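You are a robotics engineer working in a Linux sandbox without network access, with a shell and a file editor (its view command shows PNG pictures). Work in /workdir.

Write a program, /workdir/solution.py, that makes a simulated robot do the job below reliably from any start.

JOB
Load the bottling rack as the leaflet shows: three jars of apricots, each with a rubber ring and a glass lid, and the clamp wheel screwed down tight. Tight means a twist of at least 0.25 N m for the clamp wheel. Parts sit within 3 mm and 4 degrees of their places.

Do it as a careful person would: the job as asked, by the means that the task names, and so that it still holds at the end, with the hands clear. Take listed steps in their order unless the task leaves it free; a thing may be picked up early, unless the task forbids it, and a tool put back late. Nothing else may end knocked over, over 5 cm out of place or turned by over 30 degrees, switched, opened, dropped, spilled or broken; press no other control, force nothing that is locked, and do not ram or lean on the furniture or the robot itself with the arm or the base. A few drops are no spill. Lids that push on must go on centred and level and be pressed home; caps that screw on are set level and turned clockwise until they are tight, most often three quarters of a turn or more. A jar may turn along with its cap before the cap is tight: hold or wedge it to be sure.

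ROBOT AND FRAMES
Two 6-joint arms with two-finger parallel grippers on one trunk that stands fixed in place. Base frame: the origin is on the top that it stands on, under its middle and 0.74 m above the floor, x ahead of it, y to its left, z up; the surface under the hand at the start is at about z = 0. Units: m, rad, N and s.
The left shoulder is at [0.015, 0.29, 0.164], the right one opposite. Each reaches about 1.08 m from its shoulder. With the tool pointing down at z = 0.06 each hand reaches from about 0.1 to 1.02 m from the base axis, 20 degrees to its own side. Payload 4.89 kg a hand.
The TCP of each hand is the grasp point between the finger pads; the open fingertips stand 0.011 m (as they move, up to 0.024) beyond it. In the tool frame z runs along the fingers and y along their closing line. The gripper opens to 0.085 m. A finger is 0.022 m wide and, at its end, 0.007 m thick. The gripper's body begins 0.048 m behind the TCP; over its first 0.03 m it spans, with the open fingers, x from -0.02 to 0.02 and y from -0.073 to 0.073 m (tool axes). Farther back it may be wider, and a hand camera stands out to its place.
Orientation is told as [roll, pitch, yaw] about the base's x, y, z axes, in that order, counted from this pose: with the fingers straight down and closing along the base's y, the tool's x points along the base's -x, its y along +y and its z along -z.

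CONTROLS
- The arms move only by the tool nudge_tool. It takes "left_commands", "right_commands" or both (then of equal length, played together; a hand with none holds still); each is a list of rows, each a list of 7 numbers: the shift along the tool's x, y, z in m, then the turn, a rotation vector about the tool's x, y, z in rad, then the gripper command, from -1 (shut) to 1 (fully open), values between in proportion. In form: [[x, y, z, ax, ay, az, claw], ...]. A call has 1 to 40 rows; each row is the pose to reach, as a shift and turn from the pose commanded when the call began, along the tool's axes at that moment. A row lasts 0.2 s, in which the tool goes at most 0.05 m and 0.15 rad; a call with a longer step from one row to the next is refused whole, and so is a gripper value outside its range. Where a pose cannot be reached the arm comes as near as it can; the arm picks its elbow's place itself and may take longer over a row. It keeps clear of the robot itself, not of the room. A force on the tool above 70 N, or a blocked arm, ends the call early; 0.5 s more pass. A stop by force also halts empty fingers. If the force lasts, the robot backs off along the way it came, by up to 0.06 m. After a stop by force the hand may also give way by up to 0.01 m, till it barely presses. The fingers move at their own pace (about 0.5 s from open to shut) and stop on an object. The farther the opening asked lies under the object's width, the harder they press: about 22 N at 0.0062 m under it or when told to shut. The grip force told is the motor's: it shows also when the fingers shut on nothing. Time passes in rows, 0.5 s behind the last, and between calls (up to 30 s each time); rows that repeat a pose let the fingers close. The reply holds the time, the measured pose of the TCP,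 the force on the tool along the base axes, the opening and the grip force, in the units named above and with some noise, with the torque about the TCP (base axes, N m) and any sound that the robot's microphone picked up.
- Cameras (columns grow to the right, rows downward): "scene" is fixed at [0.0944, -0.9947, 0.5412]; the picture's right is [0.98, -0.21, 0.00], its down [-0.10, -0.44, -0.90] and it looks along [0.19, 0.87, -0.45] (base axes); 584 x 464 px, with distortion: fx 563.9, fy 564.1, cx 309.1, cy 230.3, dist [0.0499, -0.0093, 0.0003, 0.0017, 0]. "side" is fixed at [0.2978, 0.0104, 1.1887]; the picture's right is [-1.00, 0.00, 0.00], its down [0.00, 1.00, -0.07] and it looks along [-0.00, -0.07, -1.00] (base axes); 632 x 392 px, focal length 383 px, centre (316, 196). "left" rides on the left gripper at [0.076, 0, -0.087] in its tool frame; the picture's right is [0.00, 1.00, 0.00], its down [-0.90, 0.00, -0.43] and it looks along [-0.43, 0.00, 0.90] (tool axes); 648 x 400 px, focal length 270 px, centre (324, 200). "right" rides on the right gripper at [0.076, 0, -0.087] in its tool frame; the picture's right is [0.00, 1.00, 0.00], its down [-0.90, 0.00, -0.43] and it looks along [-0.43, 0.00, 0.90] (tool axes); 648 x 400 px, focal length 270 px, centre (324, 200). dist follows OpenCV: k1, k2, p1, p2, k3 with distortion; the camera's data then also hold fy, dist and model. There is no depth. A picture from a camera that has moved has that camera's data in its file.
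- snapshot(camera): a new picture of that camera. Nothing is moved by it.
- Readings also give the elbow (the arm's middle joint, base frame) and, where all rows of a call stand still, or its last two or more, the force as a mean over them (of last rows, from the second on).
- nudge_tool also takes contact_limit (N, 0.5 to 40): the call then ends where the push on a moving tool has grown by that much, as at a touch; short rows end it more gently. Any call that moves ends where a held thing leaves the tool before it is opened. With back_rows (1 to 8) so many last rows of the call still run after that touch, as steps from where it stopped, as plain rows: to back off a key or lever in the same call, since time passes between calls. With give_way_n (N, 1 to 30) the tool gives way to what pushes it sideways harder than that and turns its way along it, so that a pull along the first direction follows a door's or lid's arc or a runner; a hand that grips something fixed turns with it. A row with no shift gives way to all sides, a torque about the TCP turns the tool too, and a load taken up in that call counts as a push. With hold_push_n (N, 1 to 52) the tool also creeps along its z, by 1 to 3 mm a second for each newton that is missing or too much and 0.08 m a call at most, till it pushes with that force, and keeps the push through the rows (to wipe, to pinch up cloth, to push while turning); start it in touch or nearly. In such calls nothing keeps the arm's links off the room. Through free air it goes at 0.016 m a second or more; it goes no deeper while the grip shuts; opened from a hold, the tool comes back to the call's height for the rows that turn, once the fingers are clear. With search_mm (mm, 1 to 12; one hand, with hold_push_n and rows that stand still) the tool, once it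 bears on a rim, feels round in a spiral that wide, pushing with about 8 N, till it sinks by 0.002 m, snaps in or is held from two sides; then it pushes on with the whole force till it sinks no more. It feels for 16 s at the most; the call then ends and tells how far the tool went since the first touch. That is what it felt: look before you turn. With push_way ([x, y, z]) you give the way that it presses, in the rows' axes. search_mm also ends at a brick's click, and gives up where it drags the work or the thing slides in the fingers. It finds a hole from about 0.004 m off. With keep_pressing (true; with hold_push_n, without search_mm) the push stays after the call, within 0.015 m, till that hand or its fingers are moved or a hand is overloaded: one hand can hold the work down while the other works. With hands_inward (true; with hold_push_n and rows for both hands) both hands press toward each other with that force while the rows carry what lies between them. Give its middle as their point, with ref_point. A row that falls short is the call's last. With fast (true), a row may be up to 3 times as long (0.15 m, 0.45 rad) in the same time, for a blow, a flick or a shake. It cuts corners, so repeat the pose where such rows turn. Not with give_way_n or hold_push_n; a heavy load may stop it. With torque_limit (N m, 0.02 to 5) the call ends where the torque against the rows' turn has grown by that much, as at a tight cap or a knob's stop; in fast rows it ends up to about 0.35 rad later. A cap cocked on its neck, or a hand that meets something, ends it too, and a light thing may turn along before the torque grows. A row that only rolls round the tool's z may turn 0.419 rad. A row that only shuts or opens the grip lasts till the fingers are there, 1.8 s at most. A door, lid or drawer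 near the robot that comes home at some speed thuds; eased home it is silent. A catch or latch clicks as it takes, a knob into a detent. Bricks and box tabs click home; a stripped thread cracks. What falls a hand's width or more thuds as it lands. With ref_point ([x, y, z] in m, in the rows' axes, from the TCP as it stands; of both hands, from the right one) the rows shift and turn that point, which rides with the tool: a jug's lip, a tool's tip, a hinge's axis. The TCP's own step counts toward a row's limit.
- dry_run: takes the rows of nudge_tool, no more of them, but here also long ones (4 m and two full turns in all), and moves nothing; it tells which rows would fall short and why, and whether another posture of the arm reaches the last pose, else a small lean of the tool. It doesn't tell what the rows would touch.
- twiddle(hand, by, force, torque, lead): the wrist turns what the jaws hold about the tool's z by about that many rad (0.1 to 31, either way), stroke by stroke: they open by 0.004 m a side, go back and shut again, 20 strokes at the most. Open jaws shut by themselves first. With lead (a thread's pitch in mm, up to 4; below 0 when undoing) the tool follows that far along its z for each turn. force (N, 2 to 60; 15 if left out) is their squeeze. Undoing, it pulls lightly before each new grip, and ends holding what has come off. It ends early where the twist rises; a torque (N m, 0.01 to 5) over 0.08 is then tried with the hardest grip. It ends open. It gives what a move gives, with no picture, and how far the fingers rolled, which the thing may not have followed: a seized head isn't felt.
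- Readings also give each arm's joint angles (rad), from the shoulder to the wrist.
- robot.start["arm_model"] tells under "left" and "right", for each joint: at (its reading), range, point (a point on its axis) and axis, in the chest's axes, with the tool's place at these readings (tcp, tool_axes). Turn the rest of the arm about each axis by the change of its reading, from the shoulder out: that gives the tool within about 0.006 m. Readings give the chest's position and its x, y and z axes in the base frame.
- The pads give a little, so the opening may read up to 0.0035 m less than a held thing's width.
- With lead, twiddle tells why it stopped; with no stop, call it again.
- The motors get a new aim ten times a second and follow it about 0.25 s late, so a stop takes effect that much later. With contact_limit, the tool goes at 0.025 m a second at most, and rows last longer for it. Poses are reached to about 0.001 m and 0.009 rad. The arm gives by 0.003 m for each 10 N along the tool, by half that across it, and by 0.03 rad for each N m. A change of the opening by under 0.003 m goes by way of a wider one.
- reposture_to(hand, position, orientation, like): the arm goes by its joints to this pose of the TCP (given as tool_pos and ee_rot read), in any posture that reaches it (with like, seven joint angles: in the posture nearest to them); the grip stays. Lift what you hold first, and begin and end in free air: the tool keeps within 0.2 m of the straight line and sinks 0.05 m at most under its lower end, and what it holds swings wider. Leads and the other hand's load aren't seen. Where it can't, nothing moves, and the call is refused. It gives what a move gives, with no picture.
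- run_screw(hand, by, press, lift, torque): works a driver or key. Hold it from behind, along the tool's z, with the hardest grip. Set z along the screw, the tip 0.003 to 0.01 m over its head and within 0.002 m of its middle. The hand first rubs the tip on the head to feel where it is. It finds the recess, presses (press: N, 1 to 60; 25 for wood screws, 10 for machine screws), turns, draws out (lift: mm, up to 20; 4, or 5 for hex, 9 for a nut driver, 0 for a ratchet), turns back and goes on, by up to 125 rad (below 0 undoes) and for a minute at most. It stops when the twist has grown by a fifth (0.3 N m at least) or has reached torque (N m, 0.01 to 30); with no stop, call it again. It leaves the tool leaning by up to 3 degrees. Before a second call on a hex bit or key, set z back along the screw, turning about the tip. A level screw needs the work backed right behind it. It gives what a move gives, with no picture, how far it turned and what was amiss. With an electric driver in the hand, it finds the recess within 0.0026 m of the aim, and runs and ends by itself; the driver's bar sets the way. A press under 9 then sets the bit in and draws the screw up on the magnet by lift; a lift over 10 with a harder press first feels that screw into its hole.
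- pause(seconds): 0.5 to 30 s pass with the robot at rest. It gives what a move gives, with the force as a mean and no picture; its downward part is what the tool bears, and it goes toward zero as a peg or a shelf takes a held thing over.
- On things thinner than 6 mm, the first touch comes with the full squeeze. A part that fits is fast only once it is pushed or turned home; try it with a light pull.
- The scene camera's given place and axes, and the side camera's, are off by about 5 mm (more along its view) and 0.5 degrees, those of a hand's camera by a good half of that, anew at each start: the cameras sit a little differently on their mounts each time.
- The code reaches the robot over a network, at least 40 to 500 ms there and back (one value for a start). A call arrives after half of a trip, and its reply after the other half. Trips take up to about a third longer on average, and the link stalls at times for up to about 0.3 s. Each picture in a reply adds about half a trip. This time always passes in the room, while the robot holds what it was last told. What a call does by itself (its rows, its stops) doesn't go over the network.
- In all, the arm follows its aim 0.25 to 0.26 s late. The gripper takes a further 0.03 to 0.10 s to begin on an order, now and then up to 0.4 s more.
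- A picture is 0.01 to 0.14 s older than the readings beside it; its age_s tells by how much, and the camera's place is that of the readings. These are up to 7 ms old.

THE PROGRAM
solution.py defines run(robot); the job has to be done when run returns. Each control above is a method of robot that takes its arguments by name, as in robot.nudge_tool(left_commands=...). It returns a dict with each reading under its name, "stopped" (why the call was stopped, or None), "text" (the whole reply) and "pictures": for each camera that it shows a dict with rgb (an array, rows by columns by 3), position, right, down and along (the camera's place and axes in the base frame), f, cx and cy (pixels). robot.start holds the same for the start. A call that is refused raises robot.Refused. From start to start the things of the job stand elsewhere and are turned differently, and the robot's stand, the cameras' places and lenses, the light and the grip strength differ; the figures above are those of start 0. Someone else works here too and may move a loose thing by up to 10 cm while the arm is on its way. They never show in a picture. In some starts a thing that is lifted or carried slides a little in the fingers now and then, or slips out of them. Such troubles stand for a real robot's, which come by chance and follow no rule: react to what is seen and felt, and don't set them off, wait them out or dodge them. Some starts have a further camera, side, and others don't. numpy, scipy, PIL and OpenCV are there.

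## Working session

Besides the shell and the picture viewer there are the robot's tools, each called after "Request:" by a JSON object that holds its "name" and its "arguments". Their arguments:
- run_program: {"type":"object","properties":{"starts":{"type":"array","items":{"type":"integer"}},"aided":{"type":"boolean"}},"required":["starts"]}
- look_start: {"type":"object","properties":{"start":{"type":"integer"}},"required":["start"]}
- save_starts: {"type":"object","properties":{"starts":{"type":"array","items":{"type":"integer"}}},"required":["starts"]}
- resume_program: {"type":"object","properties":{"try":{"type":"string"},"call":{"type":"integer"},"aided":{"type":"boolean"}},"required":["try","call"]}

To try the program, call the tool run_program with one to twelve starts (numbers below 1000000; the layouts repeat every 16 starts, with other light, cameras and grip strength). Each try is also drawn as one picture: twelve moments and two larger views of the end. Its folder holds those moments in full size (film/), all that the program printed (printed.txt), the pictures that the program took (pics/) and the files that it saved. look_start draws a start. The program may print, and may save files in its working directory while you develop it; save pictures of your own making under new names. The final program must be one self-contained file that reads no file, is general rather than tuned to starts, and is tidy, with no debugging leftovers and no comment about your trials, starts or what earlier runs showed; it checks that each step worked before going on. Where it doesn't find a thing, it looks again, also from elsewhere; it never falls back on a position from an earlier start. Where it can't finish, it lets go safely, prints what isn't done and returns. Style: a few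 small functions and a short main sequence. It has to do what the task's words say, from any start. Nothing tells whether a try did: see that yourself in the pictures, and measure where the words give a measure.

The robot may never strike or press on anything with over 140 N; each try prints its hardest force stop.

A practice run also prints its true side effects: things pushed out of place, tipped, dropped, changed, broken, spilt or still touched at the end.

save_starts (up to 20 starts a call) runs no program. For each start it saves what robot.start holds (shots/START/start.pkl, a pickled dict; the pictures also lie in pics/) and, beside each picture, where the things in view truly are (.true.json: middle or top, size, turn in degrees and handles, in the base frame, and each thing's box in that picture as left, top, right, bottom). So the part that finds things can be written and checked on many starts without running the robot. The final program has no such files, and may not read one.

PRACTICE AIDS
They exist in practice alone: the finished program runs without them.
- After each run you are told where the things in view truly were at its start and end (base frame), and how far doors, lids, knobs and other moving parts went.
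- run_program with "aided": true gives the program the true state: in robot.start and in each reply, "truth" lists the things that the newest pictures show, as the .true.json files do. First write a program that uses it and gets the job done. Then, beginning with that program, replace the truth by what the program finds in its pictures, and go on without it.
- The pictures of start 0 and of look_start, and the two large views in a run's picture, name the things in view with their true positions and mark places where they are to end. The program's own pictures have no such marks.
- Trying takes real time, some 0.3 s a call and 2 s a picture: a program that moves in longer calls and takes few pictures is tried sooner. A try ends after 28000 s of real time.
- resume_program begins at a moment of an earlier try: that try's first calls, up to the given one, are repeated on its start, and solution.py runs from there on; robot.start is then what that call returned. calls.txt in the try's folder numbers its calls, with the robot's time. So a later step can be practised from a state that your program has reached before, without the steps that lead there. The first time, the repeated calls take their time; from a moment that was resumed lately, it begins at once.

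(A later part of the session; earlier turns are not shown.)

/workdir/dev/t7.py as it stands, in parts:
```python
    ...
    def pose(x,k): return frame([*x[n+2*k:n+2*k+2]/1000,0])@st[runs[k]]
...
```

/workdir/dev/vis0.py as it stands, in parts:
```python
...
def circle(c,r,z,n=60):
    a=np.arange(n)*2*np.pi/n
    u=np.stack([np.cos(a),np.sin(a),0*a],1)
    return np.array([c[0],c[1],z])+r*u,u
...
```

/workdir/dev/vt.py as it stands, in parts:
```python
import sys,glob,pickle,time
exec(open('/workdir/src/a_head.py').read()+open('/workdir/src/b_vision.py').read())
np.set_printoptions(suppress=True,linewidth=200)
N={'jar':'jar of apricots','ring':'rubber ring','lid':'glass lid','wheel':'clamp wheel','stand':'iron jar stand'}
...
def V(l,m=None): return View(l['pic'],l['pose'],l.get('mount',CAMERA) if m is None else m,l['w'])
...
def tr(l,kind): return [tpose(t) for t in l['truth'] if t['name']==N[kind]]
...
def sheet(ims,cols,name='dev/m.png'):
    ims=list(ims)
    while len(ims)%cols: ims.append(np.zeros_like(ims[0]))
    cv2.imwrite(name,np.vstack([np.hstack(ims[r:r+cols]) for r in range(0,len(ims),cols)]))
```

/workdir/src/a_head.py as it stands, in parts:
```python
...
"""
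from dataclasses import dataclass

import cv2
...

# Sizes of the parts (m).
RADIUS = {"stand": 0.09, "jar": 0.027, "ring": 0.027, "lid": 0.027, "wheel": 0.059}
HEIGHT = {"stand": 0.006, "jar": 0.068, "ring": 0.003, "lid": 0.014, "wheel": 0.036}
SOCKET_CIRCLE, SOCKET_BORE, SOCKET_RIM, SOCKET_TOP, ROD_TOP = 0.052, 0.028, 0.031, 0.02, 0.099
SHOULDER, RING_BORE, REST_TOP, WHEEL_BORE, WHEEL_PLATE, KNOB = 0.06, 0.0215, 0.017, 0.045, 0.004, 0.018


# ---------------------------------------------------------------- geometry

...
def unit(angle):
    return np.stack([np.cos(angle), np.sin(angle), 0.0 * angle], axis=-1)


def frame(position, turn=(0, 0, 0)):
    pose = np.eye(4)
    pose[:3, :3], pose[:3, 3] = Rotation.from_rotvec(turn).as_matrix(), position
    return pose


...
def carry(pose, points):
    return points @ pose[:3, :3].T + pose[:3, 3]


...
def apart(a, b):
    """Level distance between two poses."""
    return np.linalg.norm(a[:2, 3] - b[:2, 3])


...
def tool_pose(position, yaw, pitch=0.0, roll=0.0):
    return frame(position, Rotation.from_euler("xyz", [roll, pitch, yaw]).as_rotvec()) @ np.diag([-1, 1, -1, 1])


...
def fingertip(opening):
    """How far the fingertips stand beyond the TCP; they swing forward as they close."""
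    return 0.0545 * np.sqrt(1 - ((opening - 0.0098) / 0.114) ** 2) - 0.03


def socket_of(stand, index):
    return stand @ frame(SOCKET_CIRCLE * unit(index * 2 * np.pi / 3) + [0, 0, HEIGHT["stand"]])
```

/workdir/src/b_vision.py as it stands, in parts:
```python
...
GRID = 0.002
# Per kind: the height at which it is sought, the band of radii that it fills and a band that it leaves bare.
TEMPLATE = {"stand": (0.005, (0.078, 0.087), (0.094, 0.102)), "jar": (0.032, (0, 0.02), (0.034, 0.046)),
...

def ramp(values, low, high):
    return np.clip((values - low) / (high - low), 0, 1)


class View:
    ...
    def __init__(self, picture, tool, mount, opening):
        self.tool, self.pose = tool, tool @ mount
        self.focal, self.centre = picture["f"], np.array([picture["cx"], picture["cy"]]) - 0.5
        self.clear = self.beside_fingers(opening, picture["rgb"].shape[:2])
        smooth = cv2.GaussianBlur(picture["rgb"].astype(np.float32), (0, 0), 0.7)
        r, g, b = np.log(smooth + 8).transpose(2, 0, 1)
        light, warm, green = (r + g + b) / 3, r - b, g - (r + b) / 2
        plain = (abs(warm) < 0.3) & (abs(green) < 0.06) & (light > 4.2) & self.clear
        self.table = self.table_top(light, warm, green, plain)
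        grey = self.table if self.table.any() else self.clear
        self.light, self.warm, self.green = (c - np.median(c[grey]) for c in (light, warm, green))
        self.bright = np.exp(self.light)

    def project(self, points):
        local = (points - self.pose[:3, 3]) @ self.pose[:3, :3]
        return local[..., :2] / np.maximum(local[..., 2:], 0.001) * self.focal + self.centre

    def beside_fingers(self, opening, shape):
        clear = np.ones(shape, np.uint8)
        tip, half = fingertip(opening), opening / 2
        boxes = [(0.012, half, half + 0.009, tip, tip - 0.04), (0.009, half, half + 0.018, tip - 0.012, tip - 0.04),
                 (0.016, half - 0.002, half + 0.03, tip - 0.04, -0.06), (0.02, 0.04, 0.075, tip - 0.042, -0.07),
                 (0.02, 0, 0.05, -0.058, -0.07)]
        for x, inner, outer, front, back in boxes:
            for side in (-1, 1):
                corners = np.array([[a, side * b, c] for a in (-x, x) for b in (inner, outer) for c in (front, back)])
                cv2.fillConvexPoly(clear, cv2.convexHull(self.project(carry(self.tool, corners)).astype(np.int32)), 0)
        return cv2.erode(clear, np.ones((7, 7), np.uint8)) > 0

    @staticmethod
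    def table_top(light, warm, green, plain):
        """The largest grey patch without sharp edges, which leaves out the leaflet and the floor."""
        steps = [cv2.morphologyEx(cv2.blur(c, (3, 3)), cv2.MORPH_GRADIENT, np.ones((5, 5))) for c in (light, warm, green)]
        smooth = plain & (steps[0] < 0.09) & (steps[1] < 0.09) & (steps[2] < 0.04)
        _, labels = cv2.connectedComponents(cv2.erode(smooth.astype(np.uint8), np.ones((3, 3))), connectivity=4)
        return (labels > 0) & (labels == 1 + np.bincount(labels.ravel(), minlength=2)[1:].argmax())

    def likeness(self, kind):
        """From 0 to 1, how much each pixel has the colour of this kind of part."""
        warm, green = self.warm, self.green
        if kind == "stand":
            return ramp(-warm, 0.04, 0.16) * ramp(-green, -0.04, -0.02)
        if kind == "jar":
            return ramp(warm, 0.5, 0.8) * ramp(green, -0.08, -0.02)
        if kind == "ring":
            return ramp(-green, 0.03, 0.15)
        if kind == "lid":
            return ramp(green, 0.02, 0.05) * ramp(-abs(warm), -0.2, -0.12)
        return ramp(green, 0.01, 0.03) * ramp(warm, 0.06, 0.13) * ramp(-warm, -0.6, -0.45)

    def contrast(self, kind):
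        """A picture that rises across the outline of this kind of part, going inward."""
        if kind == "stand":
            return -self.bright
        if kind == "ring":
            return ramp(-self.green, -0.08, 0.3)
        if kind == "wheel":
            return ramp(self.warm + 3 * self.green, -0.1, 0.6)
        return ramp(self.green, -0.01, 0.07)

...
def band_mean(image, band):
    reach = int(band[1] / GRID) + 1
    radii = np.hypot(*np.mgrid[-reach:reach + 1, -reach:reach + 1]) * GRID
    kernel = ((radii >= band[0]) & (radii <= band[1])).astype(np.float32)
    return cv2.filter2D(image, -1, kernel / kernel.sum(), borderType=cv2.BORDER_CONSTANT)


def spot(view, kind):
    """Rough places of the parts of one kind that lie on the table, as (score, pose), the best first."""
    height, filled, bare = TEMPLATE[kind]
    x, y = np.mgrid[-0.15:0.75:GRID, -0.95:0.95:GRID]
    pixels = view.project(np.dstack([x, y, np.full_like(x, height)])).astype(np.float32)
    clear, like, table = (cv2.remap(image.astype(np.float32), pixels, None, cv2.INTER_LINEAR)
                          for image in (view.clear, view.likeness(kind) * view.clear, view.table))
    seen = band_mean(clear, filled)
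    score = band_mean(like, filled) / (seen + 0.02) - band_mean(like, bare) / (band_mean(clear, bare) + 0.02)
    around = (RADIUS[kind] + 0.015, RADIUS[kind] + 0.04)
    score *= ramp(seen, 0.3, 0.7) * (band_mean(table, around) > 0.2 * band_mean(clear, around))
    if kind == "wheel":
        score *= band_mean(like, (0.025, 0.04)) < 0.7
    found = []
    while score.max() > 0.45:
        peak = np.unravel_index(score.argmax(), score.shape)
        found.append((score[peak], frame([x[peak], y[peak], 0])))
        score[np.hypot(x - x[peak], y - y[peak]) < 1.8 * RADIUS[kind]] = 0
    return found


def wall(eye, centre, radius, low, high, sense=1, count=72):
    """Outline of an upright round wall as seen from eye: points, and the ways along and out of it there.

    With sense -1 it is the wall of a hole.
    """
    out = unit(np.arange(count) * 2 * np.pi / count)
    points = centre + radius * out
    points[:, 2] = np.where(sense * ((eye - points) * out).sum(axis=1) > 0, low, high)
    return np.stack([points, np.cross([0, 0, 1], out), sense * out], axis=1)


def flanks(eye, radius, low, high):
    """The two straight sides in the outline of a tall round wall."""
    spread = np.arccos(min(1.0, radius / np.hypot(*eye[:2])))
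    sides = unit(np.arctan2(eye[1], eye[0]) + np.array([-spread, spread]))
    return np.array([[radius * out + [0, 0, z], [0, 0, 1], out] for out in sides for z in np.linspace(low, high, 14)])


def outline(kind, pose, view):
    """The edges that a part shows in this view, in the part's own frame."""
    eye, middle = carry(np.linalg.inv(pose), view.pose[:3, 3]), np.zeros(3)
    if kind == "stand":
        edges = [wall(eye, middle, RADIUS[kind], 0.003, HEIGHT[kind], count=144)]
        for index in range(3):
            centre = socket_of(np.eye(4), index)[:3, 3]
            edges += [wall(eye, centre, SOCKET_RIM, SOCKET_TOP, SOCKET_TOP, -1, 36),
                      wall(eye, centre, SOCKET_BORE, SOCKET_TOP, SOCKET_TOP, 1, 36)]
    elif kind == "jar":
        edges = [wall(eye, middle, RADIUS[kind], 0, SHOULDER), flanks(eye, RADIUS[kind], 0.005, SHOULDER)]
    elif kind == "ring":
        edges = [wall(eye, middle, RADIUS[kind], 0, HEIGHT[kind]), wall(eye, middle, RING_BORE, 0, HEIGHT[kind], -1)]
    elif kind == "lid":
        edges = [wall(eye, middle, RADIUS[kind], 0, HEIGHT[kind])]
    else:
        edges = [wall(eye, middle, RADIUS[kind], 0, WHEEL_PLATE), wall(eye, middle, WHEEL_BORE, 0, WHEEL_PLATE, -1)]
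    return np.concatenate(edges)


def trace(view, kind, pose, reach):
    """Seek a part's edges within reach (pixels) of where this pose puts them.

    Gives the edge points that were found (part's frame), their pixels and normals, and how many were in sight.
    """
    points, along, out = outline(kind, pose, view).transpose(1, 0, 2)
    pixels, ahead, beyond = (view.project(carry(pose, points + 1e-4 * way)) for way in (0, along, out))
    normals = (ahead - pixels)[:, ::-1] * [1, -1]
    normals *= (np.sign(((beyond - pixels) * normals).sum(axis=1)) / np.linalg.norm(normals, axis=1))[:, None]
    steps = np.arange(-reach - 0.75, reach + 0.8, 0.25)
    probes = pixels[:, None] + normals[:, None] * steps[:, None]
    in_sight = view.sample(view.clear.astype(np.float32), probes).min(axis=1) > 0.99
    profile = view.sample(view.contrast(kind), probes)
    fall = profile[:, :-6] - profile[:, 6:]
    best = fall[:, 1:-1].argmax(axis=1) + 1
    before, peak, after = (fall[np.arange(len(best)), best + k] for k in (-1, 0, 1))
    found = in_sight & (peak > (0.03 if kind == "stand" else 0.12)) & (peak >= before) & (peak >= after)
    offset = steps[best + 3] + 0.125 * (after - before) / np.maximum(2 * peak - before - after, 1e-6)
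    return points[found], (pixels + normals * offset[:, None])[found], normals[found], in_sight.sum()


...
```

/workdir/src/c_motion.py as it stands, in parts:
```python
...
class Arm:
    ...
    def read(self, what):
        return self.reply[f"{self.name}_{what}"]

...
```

```bash
cd /workdir && ls runs/010_start9/pics | head -5; df -h . | tail -1; python - <<'EOF'
s=open('src/a_head.py').read()
a=s.index('# Sizes of the parts'); b=s.index('# -------')
s=s[:a]+'''# Sizes of the parts (m).
RADIUS = {"stand": 0.09, "jar": 0.027, "ring": 0.027, "lid": 0.027, "wheel": 0.059, "rest": 0.045}
HEIGHT = {"stand": 0.006, "jar": 0.068, "ring": 0.003, "lid": 0.014, "wheel": 0.036, "rest": 0.0175}
SOCKET_CIRCLE, SOCKET_BORE, SOCKET_RIM, SOCKET_TOP, ROD_TOP, THREAD = 0.052, 0.028, 0.031, 0.02, 0.099, 0.00125


'''+s[b:]
open('src/a_head.py','w').write(s)

s=open('src/b_vision.py').read()
a=s.index('# Per kind: the height'); b=s.index('def ramp')
s=s[:a]+'''# Per kind: the heights at which it is sought, the band of radii that it fills and a band that it leaves bare.
TEMPLATE = {"stand": ([0.005], (0.078, 0.087), (0.094, 0.102)), "jar": ([0.015, 0.05], (0, 0.019), (0.032, 0.042)),
            "ring": ([0.019], (0.0222, 0.0255), (0.031, 0.036)), "lid": ([0.007], (0, 0.025), (0.034, 0.042)),
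            "wheel": ([0.003], (0.048, 0.057), (0.063, 0.071))}
# Per kind: its round walls as radius, lower edge, upper edge, and 1 for an outer wall or -1 for that of a hole.
WALLS = {"stand": [(0.09, 0.003, 0.006, 1)], "jar": [(0.0271, 0.001, 0.0605, 1)], "lid": [(0.0266, 0.0015, 0.013, 1)],
         "ring": [(0.027, 0, 0.003, 1), (0.021, 0, 0.003, -1)],
         "wheel": [(0.0588, 0.0005, 0.003, 1), (0.0442, 0.0015, 0.003, -1)]}


'''+s[b:]
s=s.replace('''        self.light, self.warm, self.green = (c - np.median(c[grey]) for c in (light, warm, green))
        self.bright = np.exp(self.light)
''','''        self.warm, self.green = warm - np.median(warm[grey]), green - np.median(green[grey])
        self.rgb = smooth / np.median(smooth[grey], axis=0)
''')
s=s.replace("return -self.bright","return -self.rgb.mean(axis=2)").replace("return ramp(-self.green, -0.08, 0.3)","return self.rgb @ np.float32([1, -2, 1])")
s=s.replace('''    @staticmethod
    def table_top''','''    def cover(self, kind, pose):
        """Leave out what this part hides."""
        rims = [RADIUS[kind] * 1.15 * unit(np.arange(24) * np.pi / 12) + [0, 0, z] for z in (0, WALLS[kind][0][2])]
        hull = cv2.convexHull(self.project(carry(pose, np.concatenate(rims))).astype(np.int32))
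        self.clear = cv2.fillConvexPoly(self.clear.astype(np.uint8), hull, 0) > 0

    @staticmethod
    def table_top''')
a=s.index('def spot('); b=s.index('def flanks')
s=s[:a]+'''def spot(view, kind):
    """Rough places of the parts of one kind that lie on the table, the likeliest first."""
    heights, filled, bare = TEMPLATE[kind]
    x, y = np.mgrid[-0.15:0.75:GRID, -0.95:0.95:GRID]
    planes = [view.project(np.dstack([x, y, np.full_like(x, z)])).astype(np.float32) for z in heights]
    clear, like, table = (np.min([cv2.remap(image.astype(np.float32), p, None, cv2.INTER_LINEAR) for p in planes], axis=0)
                          for image in (view.clear, view.likeness(kind) * view.clear, view.table))
    seen = band_mean(clear, filled)
    score = band_mean(like, filled) / (seen + 0.02) - band_mean(like, bare) / (band_mean(clear, bare) + 0.02)
    around = (RADIUS[kind] + 0.02, RADIUS[kind] + 0.06)
    share = band_mean(table, around) / (band_mean(clear, around) + 0.02)
    score *= ramp(seen, 0.3, 0.7) * (share > 0.1)
    if kind == "wheel":
        score *= band_mean(like, (0.025, 0.04)) < 0.7
    found = []
    while score.max() > 0.4:
        peak = np.unravel_index(score.argmax(), score.shape)
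        found.append((score[peak], frame([x[peak], y[peak], 0]), share[peak]))
        score[np.hypot(x - x[peak], y - y[peak]) < 1.8 * RADIUS[kind]] = 0
    return found


def wall(eye, centre, radius, low, high, sense, count):
    """Outline of an upright round wall as seen from eye: points, and the ways along and out of it there."""
    out = unit(np.arange(count) * 2 * np.pi / count)
    points = centre + radius * out
    points[:, 2] = np.where(sense * ((eye - points) * out).sum(axis=1) > 0, low, high)
    return np.stack([points, np.cross([0, 0, 1], out), sense * out], axis=1)


'''+s[b:]
a=s.index('def outline('); b=s.index('def trace(')
s=s[:a]+'''def outline(kind, pose, view):
    """The edges that a part shows in this view, in the part's own frame."""
    eye = carry(np.linalg.inv(pose), view.pose[:3, 3])
    edges = [wall(eye, np.zeros(3), *sizes, 144 if kind == "stand" else 72) for sizes in WALLS[kind]]
    if kind == "stand":
        edges += [wall(eye, socket_of(np.eye(4), index)[:3, 3], radius, SOCKET_TOP, SOCKET_TOP, sense, 36)
                  for index in range(3) for radius, sense in ((SOCKET_RIM, -1), (SOCKET_BORE, 1))]
    if kind == "jar" and np.hypot(*eye[:2]) > RADIUS[kind]:
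        edges.append(flanks(eye, *WALLS[kind][0][:3]))
    return np.concatenate(edges)


'''+s[b:]
s=s.replace("spread = np.arccos(min(1.0, radius / np.hypot(*eye[:2])))","spread = np.arccos(radius / np.hypot(*eye[:2]))")
open('src/b_vision.py','w').write(s)
EOF
cat > dev/t1.py <<'EOF'
exec(open('/workdir/dev/vt.py').read())
import collections
S=collections.defaultdict(list)
def test(l,name,T):
    v=V(l)
    for kind in N:
        for sc,p,sh in spot(v,kind):
            e=min([apart(p,q) for q in T[kind]]+[9])
            if e<.025: S[kind].append((sc,e*1000,sh))
            elif min([apart(p,q) for q in T['stand']]+[9])>.1: print(name,f"FALSE {kind} {sc:.2f} share {sh:.2f} {p[:2,3].round(2)} e {e:.3f}")
for f in sorted(glob.glob('runs/005*/log.pkl')+glob.glob('runs/010*/log.pkl')):
    log=pickle.load(open(f,'rb'))
    T={k:[p for m in log for p in tr(m,k)] for k in N}
    for i,l in enumerate(log):
        if l['tag'] in('survey','x','calib'): test(l,f'{f[5:16]} {i}',T)
import json
for i in range(36):
    s=pickle.load(open(f'shots/{i}/start.pkl','rb'))
    th=[t for f in glob.glob(f'shots/{i}/pics/*.true.json') for t in json.load(open(f))['things']]
    T={k:[frame([*t['centre'][:2],0]) for t in th if t['name']==N[k]] for k in N}
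    for h in('left','right'):
        r=s[h+'_ee_rot']; test(dict(pic=s['pictures'][h],pose=tool_pose(s[h+'_tool_pos'],r[2],r[1],r[0]),w=.085),f'start{i}{h[0]}',T)
for k,a in S.items(): print(k,len(a),np.percentile(a,[0,5,20,50,95,100],axis=0).T.round(2).tolist())
EOF
time python dev/t1.py
```

```text
000_left.json
000_left.png
000_right.json
000_right.png
000_scene.json
/dev/vda        252G  2.0G   80G   3% /
005_start10 0 FALSE jar 0.55 share 0.13 [ 0.56 -0.01] e 0.395
005_start10 3 FALSE jar 0.54 share 0.11 [ 0.57 -0.02] e 0.402
005_start10 6 FALSE jar 0.48 share 0.23 [0.52 0.71] e 0.469
005_start10 7 FALSE jar 0.42 share 0.18 [0.31 0.72] e 0.357
005_start10 9 FALSE jar 0.70 share 0.11 [ 0.56 -0.01] e 0.388
005_start10 13 FALSE lid 0.53 share 0.48 [0.27 0.38] e 0.610
005_start10 13 FALSE wheel 0.40 share 0.32 [0.71 0.26] e 0.245
005_start10 15 FALSE jar 0.53 share 0.21 [ 0.54 -0.71] e 0.995
005_start10 17 FALSE jar 0.48 share 0.34 [ 0.22 -0.72] e 0.916
005_start12 0 FALSE wheel 0.42 share 0.53 [0.62 0.64] e 0.489
005_start12 3 FALSE jar 0.42 share 0.36 [-0.09 -0.16] e 0.415
005_start12 6 FALSE jar 0.52 share 0.33 [0.52 0.61] e 0.472
005_start12 6 FALSE wheel 0.44 share 0.38 [0.63 0.65] e 0.497
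005_start12 7 FALSE jar 0.44 share 0.35 [0.31 0.62] e 0.335
005_start12 8 FALSE jar 0.46 share 0.39 [0.3  0.63] e 0.339
005_start12 8 FALSE lid 0.42 share 0.15 [0.25 0.31] e 0.509
005_start12 9 FALSE jar 0.47 share 0.10 [ 0.54 -0.1 ] e 0.098
005_start12 10 FALSE wheel 0.54 share 0.11 [ 0.58 -0.27] e 0.519
005_start12 10 FALSE wheel 0.45 share 0.35 [ 0.09 -0.39] e 0.671
005_start12 13 FALSE jar 0.78 share 0.15 [0.15 0.26] e 0.069
005_start12 15 FALSE jar 0.53 share 0.15 [ 0.52 -0.81] e 0.758
005_start12 15 FALSE wheel 0.40 share 0.13 [ 0.59 -0.21] e 0.470
005_start12 17 FALSE jar 0.69 share 0.33 [ 0.34 -0.82] e 0.769
005_start12 17 FALSE jar 0.41 share 0.32 [ 0.29 -0.82] e 0.775
005_start3/ 0 FALSE jar 0.70 share 0.10 [0.57 0.16] e 0.414
005_start3/ 2 FALSE wheel 0.42 share 0.88 [0.09 0.33] e 0.309
005_start3/ 4 FALSE wheel 0.47 share 0.58 [ 0.27 -0.  ] e 0.422
005_start3/ 6 FALSE jar 0.75 share 0.12 [0.52 0.91] e 0.401
005_start3/ 6 FALSE jar 0.54 share 0.11 [0.57 0.14] e 0.428
005_start3/ 6 FALSE jar 0.41 share 0.22 [0.43 0.91] e 0.339
005_start3/ 7 FALSE jar 0.56 share 0.15 [0.42 0.91] e 0.332
005_start3/ 7 FALSE jar 0.43 share 0.11 [0.1  0.91] e 0.298
005_start3/ 7 FALSE jar 0.42 share 0.19 [0.34 0.91] e 0.292
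005_start3/ 9 FALSE jar 0.58 share 0.15 [ 0.51 -0.51] e 0.954
005_start3/ 9 FALSE jar 0.57 share 0.24 [ 0.24 -0.51] e 0.909
005_start3/ 9 FALSE jar 0.52 share 0.18 [0.58 0.17] e 0.416
005_start3/ 9 FALSE jar 0.45 share 0.19 [ 0.42 -0.51] e 0.928
005_start3/ 9 FALSE wheel 0.42 share 0.30 [ 0.61 -0.56] e 0.990
005_start3/ 10 FALSE jar 0.51 share 0.17 [ 0.38 -0.51] e 0.923
005_start3/ 10 FALSE jar 0.44 share 0.12 [ 0.17 -0.51] e 0.913
005_start3/ 10 FALSE jar 0.42 share 0.17 [ 0.3  -0.51] e 0.914
005_start3/ 12 FALSE lid 0.53 share 0.13 [0.22 0.57] e 0.609
005_start3/ 14 FALSE jar 0.52 share 0.33 [ 0.52 -0.52] e 0.965
005_start3/ 14 FALSE jar 0.43 share 0.34 [ 0.44 -0.52] e 0.940
005_start3/ 15 FALSE jar 0.58 share 0.35 [ 0.46 -0.52] e 0.948
005_start3/ 15 FALSE jar 0.46 share 0.32 [ 0.33 -0.52] e 0.922
005_start3/ 16 FALSE jar 0.50 share 0.25 [ 0.35 -0.55] e 0.953
005_start3/ 16 FALSE jar 0.43 share 0.25 [ 0.27 -0.55] e 0.944
005_start3/ 16 FALSE jar 0.42 share 0.27 [ 0.5  -0.54] e 0.979
005_start7/ 0 FALSE jar 0.67 share 0.11 [0.59 0.06] e 0.345
005_start7/ 6 FALSE jar 0.51 share 0.21 [0.54 0.72] e 0.396
005_start7/ 6 FALSE jar 0.43 share 0.14 [0.4  0.73] e 0.377
005_start7/ 6 FALSE jar 0.42 share 0.10 [0.59 0.03] e 0.356
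005_start7/ 7 FALSE jar 0.41 share 0.14 [0.32 0.72] e 0.380
005_start7/ 8 FALSE jar 0.54 share 0.31 [0.22 0.73] e 0.414
005_start7/ 15 FALSE jar 0.45 share 0.22 [ 0.53 -0.71] e 0.906
005_start7/ 16 FALSE jar 0.42 share 0.20 [ 0.31 -0.71] e 0.865
005_start7/ 17 FALSE jar 0.55 share 0.33 [ 0.21 -0.72] e 0.876
010_start11 1 FALSE jar 0.52 share 0.10 [0.57 0.03] e 0.397
010_start11 2 FALSE jar 0.63 share 0.17 [0.57 0.03] e 0.397
010_start11 3 FALSE lid 0.42 share 0.27 [0.74 0.23] e 0.473
010_start11 3 FALSE wheel 0.42 share 0.53 [0.69 0.21] e 0.514
010_start11 23 FALSE lid 0.47 share 0.58 [ 0.5  -0.29] e 0.034
010_start11 25 FALSE lid 0.57 share 0.64 [0.28 0.43] e 0.608
010_start9/ 1 FALSE wheel 0.40 share 0.73 [ 0.22 -0.19] e 0.432
010_start9/ 2 FALSE jar 0.51 share 0.10 [0.52 0.11] e 0.306
010_start9/ 3 FALSE wheel 0.47 share 0.44 [ 0.22 -0.29] e 0.525
010_start9/ 3 FALSE stand 0.53 share 0.11 [0.6  0.13] e 0.353
010_start9/ 24 FALSE wheel 0.46 share 0.67 [ 0.23 -0.21] e 0.442
010_start9/ 25 FALSE jar 0.66 share 0.13 [0.53 0.1 ] e 0.320
010_start9/ 26 FALSE lid 0.57 share 0.46 [0.13 0.32] e 0.602
start0r FALSE jar 0.73 share 0.25 [ 0.55 -0.8 ] e 0.685
start0r FALSE jar 0.59 share 0.16 [ 0.57 -0.14] e 0.272
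start0r FALSE jar 0.43 share 0.11 [ 0.57 -0.07] e 0.287
start1l FALSE jar 0.71 share 0.18 [0.58 0.08] e 0.303
start1l FALSE jar 0.54 share 0.10 [0.59 0.14] e 0.314
start1r FALSE jar 0.50 share 0.21 [ 0.61 -0.71] e 0.870
start2l FALSE jar 0.60 share 0.27 [0.52 0.  ] e 0.205
start2l FALSE jar 0.56 share 0.18 [0.54 0.06] e 0.176
start2r FALSE jar 0.44 share 0.19 [ 0.59 -0.72] e 0.907
start3l FALSE jar 0.68 share 0.49 [0.46 0.92] e 0.366
start3l FALSE jar 0.53 share 0.51 [0.35 0.92] e 0.306
start3r FALSE jar 0.52 share 0.12 [0.58 0.17] e 0.415
start4l FALSE jar 0.60 share 0.27 [0.49 0.71] e 0.427
start4l FALSE jar 0.53 share 0.17 [0.59 0.71] e 0.487
start4r FALSE jar 0.63 share 0.25 [ 0.51 -0.04] e 0.213
start4r FALSE jar 0.46 share 0.18 [0.53 0.02] e 0.268
start4r FALSE lid 0.75 share 0.23 [ 0.7  -0.36] e 0.365
start5r FALSE jar 0.50 share 0.16 [ 0.55 -0.7 ] e 0.813
start5r FALSE jar 0.44 share 0.27 [ 0.44 -0.7 ] e 0.761
start6l FALSE jar 0.67 share 0.11 [0.56 0.05] e 0.399
start6r FALSE jar 0.49 share 0.15 [ 0.54 -0.71] e 0.974
start7l FALSE jar 0.54 share 0.16 [0.6  0.11] e 0.324
start7l FALSE jar 0.51 share 0.27 [0.58 0.05] e 0.342
start7r FALSE jar 0.47 share 0.15 [ 0.53 -0.7 ] e 0.902
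start8l FALSE jar 0.72 share 0.21 [0.56 0.17] e 0.251
start8l FALSE jar 0.54 share 0.11 [0.58 0.23] e 0.260
start8r FALSE jar 0.56 share 0.15 [ 0.59 -0.66] e 0.618
start8r FALSE jar 0.51 share 0.27 [ 0.49 -0.65] e 0.601
start9l FALSE jar 0.70 share 0.20 [0.51 0.09] e 0.319
start9l FALSE jar 0.53 share 0.10 [0.53 0.15] e 0.272
start9l FALSE lid 0.66 share 0.11 [ 0.72 -0.23] e 0.301
start9r FALSE jar 0.42 share 0.21 [ 0.61 -0.72] e 1.012
start10l FALSE jar 0.52 share 0.10 [0.57 0.04] e 0.366
start10l FALSE jar 0.51 share 0.20 [ 0.56 -0.02] e 0.399
start10r FALSE jar 0.88 share 0.18 [ 0.53 -0.71] e 0.986
start11l FALSE jar 0.48 share 0.14 [0.59 0.07] e 0.376
start11l FALSE jar 0.42 share 0.24 [0.57 0.02] e 0.403
start11r FALSE jar 0.68 share 0.30 [ 0.53 -0.64] e 0.743
start12l FALSE jar 0.58 share 0.12 [ 0.55 -0.1 ] e 0.107
start13l FALSE jar 0.65 share 0.22 [0.48 0.18] e 0.281
start13l FALSE jar 0.59 share 0.14 [0.49 0.23] e 0.223
start13l FALSE lid 0.68 share 0.43 [ 0.72 -0.27] e 0.326
start13l FALSE lid 0.58 share 0.11 [ 0.66 -0.18] e 0.307
start13r FALSE lid 0.56 share 0.10 [0.74 0.16] e 0.539
start14l FALSE jar 0.42 share 0.18 [ 0.57 -0.12] e 0.495
start14r FALSE jar 0.63 share 0.13 [ 0.57 -0.1 ] e 0.483
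start15l FALSE jar 0.54 share 0.10 [ 0.54 -0.01] e 0.367
start16l FALSE jar 0.64 share 0.21 [0.52 0.59] e 0.283
start16l FALSE jar 0.52 share 0.11 [ 0.57 -0.17] e 0.271
start16r FALSE jar 0.85 share 0.17 [ 0.54 -0.81] e 0.686
start16r FALSE jar 0.56 share 0.12 [ 0.57 -0.14] e 0.272
start17l FALSE jar 0.68 share 0.15 [0.58 0.08] e 0.304
start17l FALSE jar 0.53 share 0.10 [0.59 0.14] e 0.312
start17r FALSE jar 0.87 share 0.20 [ 0.57 -0.71] e 0.853
start18l FALSE jar 0.58 share 0.21 [0.53 0.05] e 0.177
start18l FALSE jar 0.56 share 0.28 [ 0.52 -0.  ] e 0.210
start18r FALSE jar 0.48 share 0.20 [ 0.61 -0.71] e 0.909
start19l FALSE jar 0.71 share 0.53 [0.37 0.93] e 0.322
start19l FALSE jar 0.66 share 0.55 [0.24 0.92] e 0.282
start19l FALSE lid 0.42 share 0.12 [0.57 0.22] e 0.264
start19r FALSE jar 0.49 share 0.25 [0.57 0.16] e 0.412
start19r FALSE wheel 0.42 share 0.52 [ 0.66 -0.56] e 0.998
start20l FALSE jar 0.76 share 0.26 [0.55 0.7 ] e 0.454
start20r FALSE jar 0.58 share 0.29 [ 0.51 -0.04] e 0.212
start20r FALSE jar 0.42 share 0.19 [0.53 0.02] e 0.270
start21l FALSE jar 0.64 share 0.16 [0.58 0.02] e 0.242
start21l FALSE jar 0.55 share 0.11 [0.59 0.08] e 0.197
start21r FALSE jar 0.48 share 0.24 [ 0.61 -0.71] e 0.848
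start22l FALSE jar 0.70 share 0.21 [0.56 0.05] e 0.391
start22l FALSE jar 0.61 share 0.12 [0.56 0.12] e 0.343
start22l FALSE stand 0.40 share 0.16 [0.72 0.3 ] e 0.540
start22r FALSE jar 0.51 share 0.18 [ 0.49 -0.71] e 0.957
start23l FALSE jar 0.65 share 0.14 [0.58 0.06] e 0.344
start23l FALSE jar 0.48 share 0.10 [0.59 0.12] e 0.313
start23r FALSE jar 0.51 share 0.22 [ 0.61 -0.71] e 0.939
start24l FALSE jar 0.71 share 0.26 [0.56 0.17] e 0.251
start24l FALSE jar 0.62 share 0.14 [0.58 0.22] e 0.268
start24r FALSE jar 0.51 share 0.23 [ 0.63 -0.66] e 0.636
start25l FALSE jar 0.61 share 0.23 [0.51 0.1 ] e 0.319
start25l FALSE jar 0.54 share 0.15 [0.53 0.15] e 0.275
start25l FALSE lid 0.67 share 0.43 [ 0.72 -0.36] e 0.334
start25l FALSE lid 0.56 share 0.12 [ 0.67 -0.27] e 0.257
start25r FALSE jar 0.48 share 0.17 [ 0.56 -0.71] e 0.981
start26l FALSE jar 0.53 share 0.23 [ 0.56 -0.02] e 0.397
start26l FALSE jar 0.53 share 0.15 [0.56 0.04] e 0.363
start26r FALSE jar 0.52 share 0.19 [ 0.62 -0.71] e 1.025
start26r FALSE jar 0.40 share 0.29 [ 0.54 -0.71] e 0.998
start27l FALSE jar 0.50 share 0.16 [0.58 0.08] e 0.369
start27l FALSE jar 0.44 share 0.26 [0.56 0.02] e 0.397
start27r FALSE jar 0.51 share 0.12 [ 0.57 -0.66] e 0.781
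start28l FALSE jar 0.56 share 0.13 [ 0.55 -0.11] e 0.112
start28l FALSE jar 0.43 share 0.10 [ 0.55 -0.04] e 0.105
start28r FALSE jar 0.41 share 0.10 [ 0.55 -0.08] e 0.100
start29l FALSE jar 0.61 share 0.16 [0.49 0.23] e 0.223
start29l FALSE jar 0.59 share 0.22 [0.48 0.18] e 0.281
start29l FALSE lid 0.58 share 0.31 [ 0.67 -0.25] e 0.283
start29l FALSE lid 0.48 share 0.15 [ 0.63 -0.17] e 0.271
start29r FALSE jar 0.46 share 0.22 [ 0.57 -0.61] e 0.936
start30r FALSE jar 0.70 share 0.16 [ 0.57 -0.1 ] e 0.486
start30r FALSE jar 0.51 share 0.11 [ 0.58 -0.04] e 0.451
start31l FALSE jar 0.69 share 0.13 [ 0.55 -0.01] e 0.376
start31l FALSE jar 0.43 share 0.10 [0.56 0.05] e 0.363
start32r FALSE jar 0.45 share 0.15 [ 0.57 -0.14] e 0.278
start33l FALSE jar 0.69 share 0.19 [0.58 0.07] e 0.302
start33l FALSE jar 0.55 share 0.10 [0.59 0.13] e 0.314
start33r FALSE jar 0.54 share 0.14 [ 0.52 -0.7 ] e 0.823
start33r FALSE jar 0.53 share 0.22 [ 0.43 -0.7 ] e 0.787
start34l FALSE jar 0.64 share 0.15 [0.52 0.  ] e 0.206
start34l FALSE jar 0.48 share 0.11 [0.54 0.06] e 0.175
start34l FALSE lid 0.67 share 0.11 [ 0.7  -0.36] e 0.304
start34r FALSE jar 0.52 share 0.27 [ 0.58 -0.71] e 0.904
start35l FALSE jar 0.69 share 0.52 [0.38 0.92] e 0.318
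start35l FALSE jar 0.58 share 0.53 [0.24 0.92] e 0.278
start35r FALSE jar 0.72 share 0.10 [ 0.51 -0.51] e 0.948
start35r FALSE jar 0.54 share 0.11 [0.57 0.17] e 0.411
start35r FALSE jar 0.50 share 0.20 [ 0.46 -0.5 ] e 0.929
jar 108 [[0.41, 0.55, 0.73, 0.82, 0.91, 0.94], [1.0, 1.41, 3.16, 6.0, 12.93, 22.14], [0.1, 0.16, 0.37, 0.57, 0.84, 0.94]]
ring 133 [[0.41, 0.5, 0.94, 0.97, 0.98, 0.98], [1.0, 1.0, 2.0, 3.16, 9.12, 13.0], [0.1, 0.29, 0.41, 0.53, 0.74, 0.81]]
lid 212 [[0.41, 0.62, 0.88, 0.97, 0.98, 0.98], [0.0, 1.0, 2.0, 4.12, 16.4, 22.67], [0.29, 0.59, 0.81, 0.94, 0.98, 0.98]]
wheel 76 [[0.43, 0.48, 0.61, 0.92, 0.98, 0.98], [1.0, 1.0, 2.24, 3.8, 8.01, 10.82], [0.32, 0.64, 0.87, 0.93, 0.98, 0.98]]
stand 84 [[0.52, 0.7, 0.8, 0.92, 0.98, 0.98], [0.0, 1.0, 2.14, 3.0, 6.34, 9.43], [0.45, 0.81, 0.84, 0.89, 0.96, 0.97]]
real	2m30.797s
user	2m23.001s
sys	0m11.901s
```

```bash
cd /workdir && python - <<'EOF'
s=open('src/b_vision.py').read()
a=s.index('# Per kind: the heights'); b=s.index('# Per kind: its round')
s=s[:a]+'''# Per kind: the height at which it is sought, the band of radii that it fills, a band that it leaves bare,
# and the least share of bare table around it.
TEMPLATE = {"stand": (0.005, (0.078, 0.087), (0.094, 0.102), 0.45), "ring": (0.019, (0.0222, 0.0255), (0.031, 0.036), 0.2),
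            "lid": (0.007, (0, 0.025), (0.034, 0.042), 0.5), "wheel": (0.003, (0.048, 0.057), (0.063, 0.071), 0.5)}
'''+s[b:]
a=s.index('    def cover('); b=s.index('    @staticmethod\n    def table_top')
s=s[:a]+'''    def at_height(self, pixel, height):
        ray = self.pose[:3, :3] @ np.append((pixel - self.centre) / self.focal, 1)
        return self.pose[:3, 3] + ray * (height - self.pose[2, 3]) / min(ray[2], -0.01)

    def mask(self, points):
        hull = cv2.convexHull(self.project(points).astype(np.int32))
        return cv2.fillConvexPoly(np.zeros(self.shape, np.uint8), hull, 1) > 0

    def silhouette(self, pose, radius, height):
        rims = [radius * unit(np.arange(24) * np.pi / 12) + [0, 0, z] for z in (0, height)]
        return self.mask(carry(pose, np.concatenate(rims)))

'''+s[b:]
a=s.index('    def beside_fingers('); b=s.index('    def at_height')
s=s[:a]+'''    def beside_fingers(self, opening):
        tip, half = fingertip(opening), opening / 2
        boxes = [(0.012, half, half + 0.009, tip, tip - 0.04), (0.009, half, half + 0.018, tip - 0.012, tip - 0.04),
                 (0.016, half - 0.002, half + 0.03, tip - 0.04, -0.06), (0.02, 0.04, 0.075, tip - 0.042, -0.07),
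                 (0.02, 0, 0.05, -0.058, -0.07)]
        hidden = [self.mask(carry(self.tool, np.array(list(product((-x, x), (side * inner, side * outer), ends)))))
                  for x, inner, outer, *ends in boxes for side in (-1, 1)]
        return cv2.dilate(np.any(hidden, axis=0).astype(np.uint8), np.ones((7, 7))) == 0

'''+s[b:]
s=s.replace('''        self.tool, self.pose = tool, tool @ mount
''','''        self.tool, self.pose, self.shape = tool, tool @ mount, picture["rgb"].shape[:2]
''').replace('self.beside_fingers(opening, picture["rgb"].shape[:2])','self.beside_fingers(opening)')
a=s.index('def spot('); b=s.index('def wall(')
s=s[:a]+'''def spot(view, kind):
    """Rough places of the parts of one kind that lie on the table, the likeliest first."""
    if kind == "jar":
        return spot_jars(view)
    height, filled, bare, least_table = TEMPLATE[kind]
    x, y = np.mgrid[-0.15:0.7:GRID, -0.95:0.95:GRID]
    pixels = view.project(np.dstack([x, y, np.full_like(x, height)])).astype(np.float32)
    clear, like, table = (cv2.remap(image.astype(np.float32), pixels, None, cv2.INTER_LINEAR)
                          for image in (view.clear, view.likeness(kind) * view.clear, view.table))
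    seen, around = band_mean(clear, filled), (RADIUS[kind] + 0.02, RADIUS[kind] + 0.06)
    score = band_mean(like, filled) / (seen + 0.02) - band_mean(like, bare) / (band_mean(clear, bare) + 0.02)
    score *= ramp(seen, 0.3, 0.7) * (band_mean(table, around) > least_table * band_mean(clear, around))
    if kind == "wheel":
        score *= band_mean(like, (0.025, 0.04)) < 0.7
    found = []
    while score.max() > (0.7 if kind == "lid" else 0.55):
        peak = np.unravel_index(score.argmax(), score.shape)
        found.append(frame([x[peak], y[peak], HEIGHT["rest"] if kind == "ring" else 0]))
        score[np.hypot(x - x[peak], y - y[peak]) < 1.8 * RADIUS[kind]] = 0
    return found


def spot_jars(view):
    """Orange patches that have the shape of a standing jar's contents and bare table around them."""
    orange = cv2.morphologyEx(((view.likeness("jar") > 0.3) & view.clear).astype(np.uint8), cv2.MORPH_CLOSE, np.ones((3, 3)))
    _, labels, sizes, middles = cv2.connectedComponentsWithStats(orange)
    found = []
    for label in np.flatnonzero(sizes[1:, cv2.CC_STAT_AREA] > 200) + 1:
        pose = frame(view.at_height(middles[label], 0.035) * [1, 1, 0])
        patch, body = labels == label, view.silhouette(pose, 0.023, 0.055)
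        around = view.silhouette(pose, 0.065, 0.055) & ~view.silhouette(pose, 0.04, 0.065) & view.clear
        if (patch & body).sum() > 0.65 * (patch | body).sum() and (view.table & around).sum() > 0.4 * around.sum() + 100:
            found.append(pose)
    return found


'''+s[b:]
s=s.replace("return ramp(warm, 0.5, 0.8) * ramp(green, -0.08, -0.02)","return ramp(warm, 0.5, 0.8) * ramp(green, -0.12, -0.06)")
open('src/b_vision.py','w').write(s)
s=open('src/a_head.py').read()
s=s.replace("from dataclasses import dataclass\n","from itertools import product\n")
open('src/a_head.py','w').write(s)
EOF
cat > dev/t1.py <<'EOF'
exec(open('/workdir/dev/vt.py').read())
import collections,json
kinds=sys.argv[1:]
S=collections.defaultdict(list); F=[]; Miss=[]
def test(l,name,T,now):
    v=V(l)
    for kind in kinds:
        P=spot(v,kind)
        for p in P:
            e=min([apart(p,q) for q in T[kind]]+[9])
            if e<.025: S[kind].append(e*1000)
            else: F.append(f"{name} {kind} {p[:2,3].round(2)} e {e:.2f}")
        for q in now[kind]:
            u=v.project(q[:3,3]+[0,0,.02]); sil=v.silhouette(q,RADIUS[kind],HEIGHT[kind])
            if 45<u[0]<600 and 45<u[1]<355 and v.clear[sil].mean()>.98 and min([apart(p,q) for p in P]+[9])>.025:
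                d=v.pose[:3,3]-q[:3,3]; Miss.append(f"{name} {kind} ang {np.degrees(np.arctan2(np.hypot(*d[:2]),d[2])):.0f}")
for f in sorted(glob.glob('runs/005*/log.pkl')+glob.glob('runs/010*/log.pkl')):
    log=pickle.load(open(f,'rb'))
    T={k:[p for m in log for p in tr(m,k)] for k in N}
    for i,l in enumerate(log):
        if l['tag'] in('survey','x','calib'): test(l,f'{f[14:16]}:{i}',T,{k:tr(l,k) for k in N})
for i in range(36):
    s=pickle.load(open(f'shots/{i}/start.pkl','rb'))
    th=[t for f in glob.glob(f'shots/{i}/pics/*.true.json') for t in json.load(open(f))['things']]
    T={k:[frame([*t['centre'][:2],0]) for t in th if t['name']==N[k]] for k in N}
    for h in('left','right'):
        r=s[h+'_ee_rot']; test(dict(pic=s['pictures'][h],pose=tool_pose(s[h+'_tool_pos'],r[2],r[1],r[0]),w=.085),f's{i}{h[0]}',T,T)
for k,a in S.items(): print(k,len(a),np.percentile(a,[50,95,100]).round(1))
print('FALSE',len(F),F[:25]); Miss=sorted(set(Miss)); M=[m for m in Miss if int(m.split()[-1])<48]; print('MISS',len(Miss),len(M),M[:40])
EOF
time python dev/t1.py jar lid ring wheel stand
```

```text
jar 84 [ 4.6  9.9 14.2]
lid 188 [ 3.6 10.2 22.7]
ring 122 [ 3.2  8.  12.5]
wheel 63 [ 3.6  7.2 10.8]
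stand 82 [3.  5.8 9.4]
FALSE 0 []
MISS 30 24 ['10:16 lid ang 32', '10:17 ring ang 39', '10:7 jar ang 18', '10:7 jar ang 36', '10:8 jar ang 34', '11:1 wheel ang 46', '11:24 wheel ang 37', '11:36 lid ang 40', '11:36 ring ang 18', '11:36 ring ang 28', '11:36 ring ang 40', '12:1 jar ang 30', '12:16 lid ang 37', '12:17 ring ang 37', '12:3 lid ang 32', '12:7 jar ang 25', '12:7 jar ang 35', '3/:7 jar ang 13', '3/:8 jar ang 19', '3/:8 jar ang 33', '7/:0 jar ang 19', '7/:1 jar ang 20', '7/:16 lid ang 18', '7/:17 lid ang 30']
real	1m52.812s
user	1m48.054s
sys	0m7.634s
```

```bash
cd /workdir && cat > dev/t8.py <<'EOF'
exec(open('/workdir/dev/vt.py').read())
ims=[]
for r,i in((7,0),(7,1),(10,7),(12,1),(12,7),(3,7),(3,8),(7,16),(10,8)):
    l=pickle.load(open(f'runs/005_start{r}/log.pkl','rb'))[i]; v=V(l)
    im=l['pic']['rgb'][...,::-1].copy(); im[v.table]=im[v.table]*[1,.7,1]
    o=(v.likeness('jar')>.3)&v.clear; im[o]=[0,255,255]
    for p in spot(v,'jar'): cv2.circle(im,tuple(v.project(p[:3,3]+[0,0,.03]).astype(int)),5,(255,0,0),-1)
    ims.append(im)
sheet(ims,3)
EOF
python dev/t8.py
```

```text
(no output)
```

View /workdir/dev/m.png

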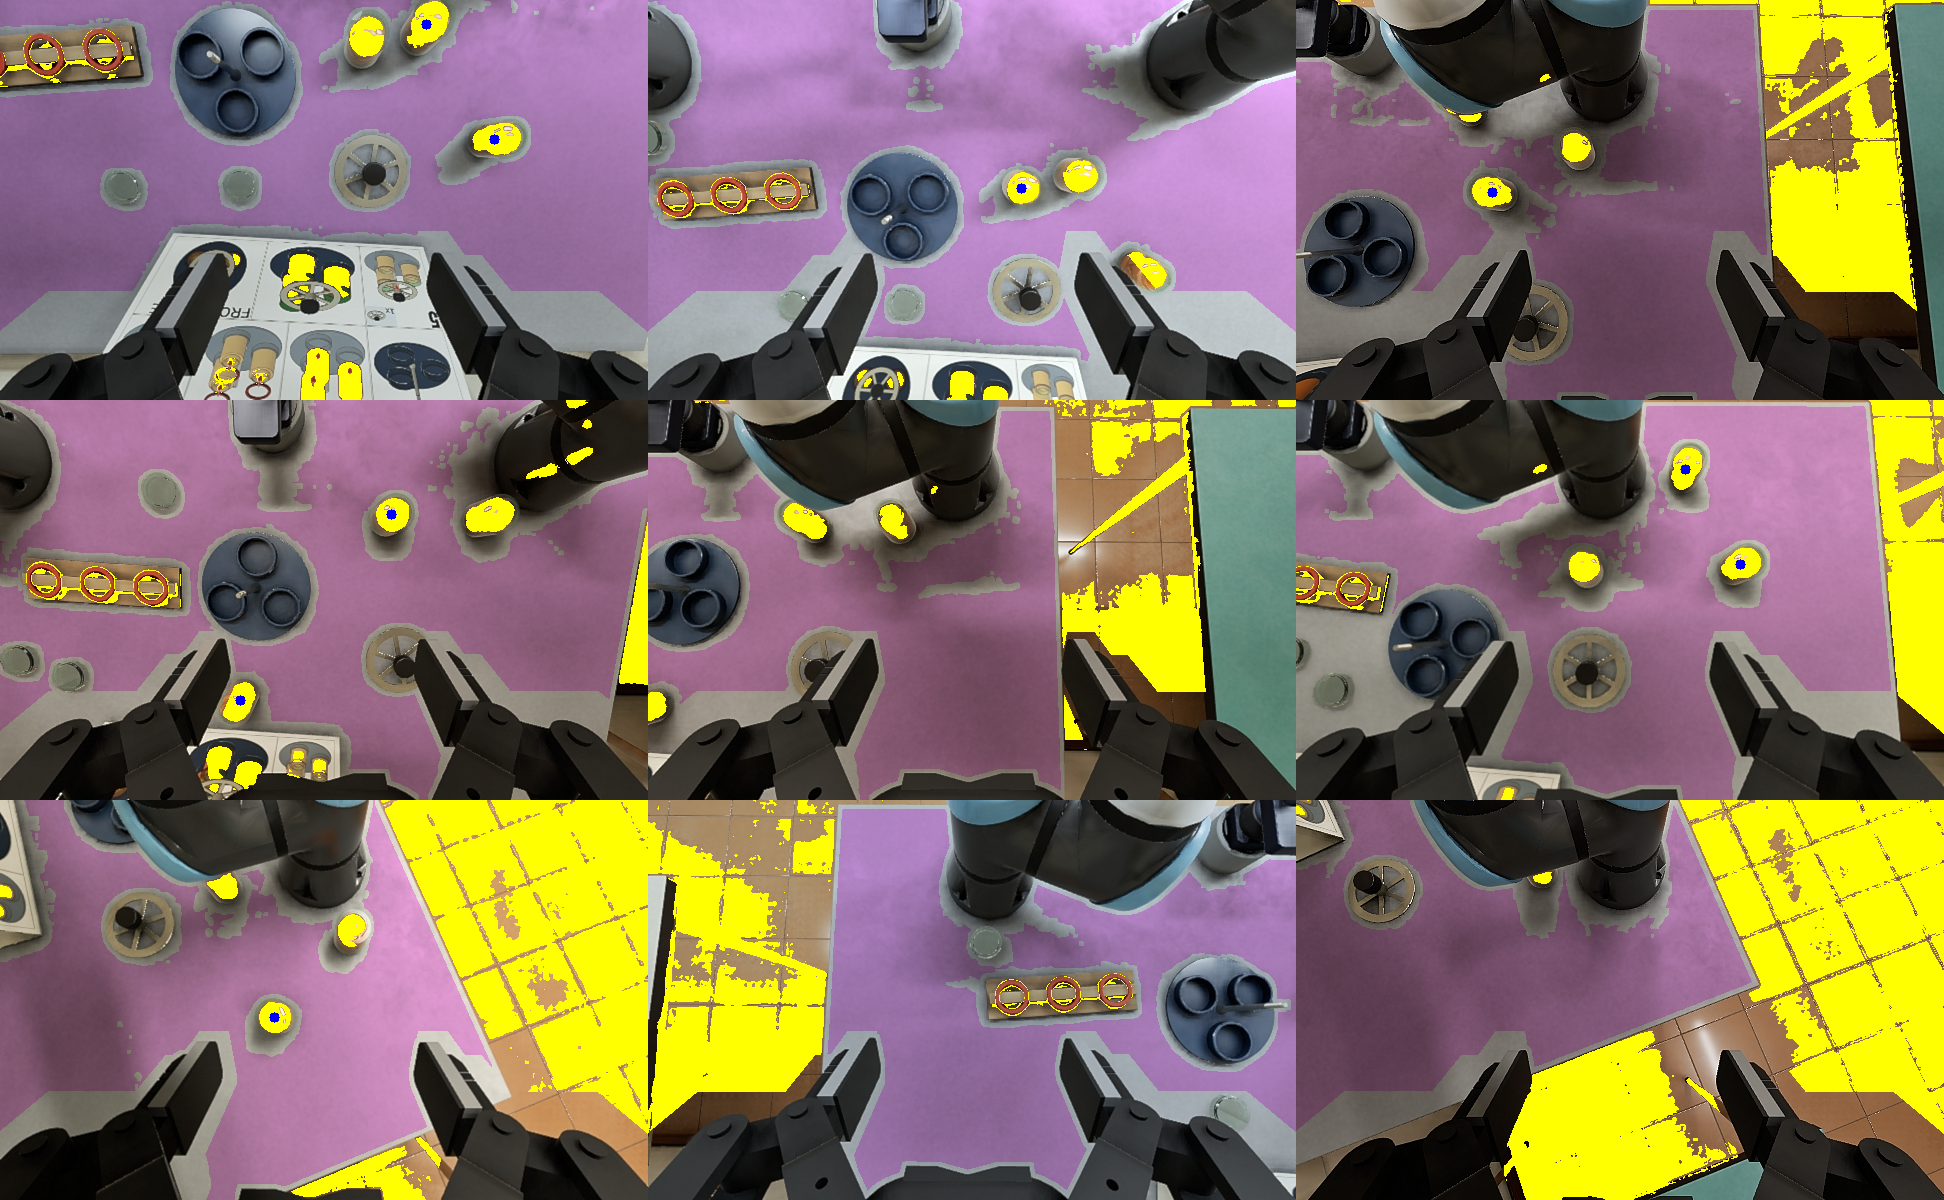

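```bash
cd /workdir && python - <<'EOF'
s=open('src/b_vision.py').read()
s=s.replace('''        self.rgb = smooth / np.median(smooth[grey], axis=0)
''','''        self.rgb = smooth / np.median(smooth[grey], axis=0)
        shade = (abs(self.warm) < 0.2) & (abs(self.green) < 0.04) & (self.rgb.mean(axis=2) < 0.85) & self.clear
        self.ground = self.table | shade
''')
s=s.replace("view.likeness(kind) * view.clear, view.table))","view.likeness(kind) * view.clear, view.ground))").replace("(view.table & around)","(view.ground & around)")
s=s.replace("clear, like, table = (","clear, like, ground = (").replace("band_mean(table, around) > least_table","band_mean(ground, around) > least_ground").replace("bare, least_table = TEMPLATE","bare, least_ground = TEMPLATE")
s=s.replace("0.65 * (patch | body).sum()","0.6 * (patch | body).sum()")
open('src/b_vision.py','w').write(s)
EOF
time python dev/t1.py jar lid ring wheel stand
```

```text
jar 94 [ 4.6 10.3 14.2]
lid 191 [ 3.6 10.1 22.7]
ring 123 [ 3.2  8.  12.5]
wheel 64 [ 3.4  7.2 10.8]
stand 82 [3.  5.8 9.4]
FALSE 0 []
MISS 18 14 ['10:16 lid ang 32', '10:17 ring ang 39', '10:7 jar ang 36', '10:8 jar ang 34', '11:1 wheel ang 46', '11:24 wheel ang 37', '11:36 lid ang 40', '11:36 ring ang 18', '11:36 ring ang 28', '11:36 ring ang 40', '12:16 lid ang 37', '12:17 ring ang 37', '12:3 lid ang 32', '3/:8 jar ang 33']
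real	1m51.874s
user	1m47.104s
sys	0m7.740s
```

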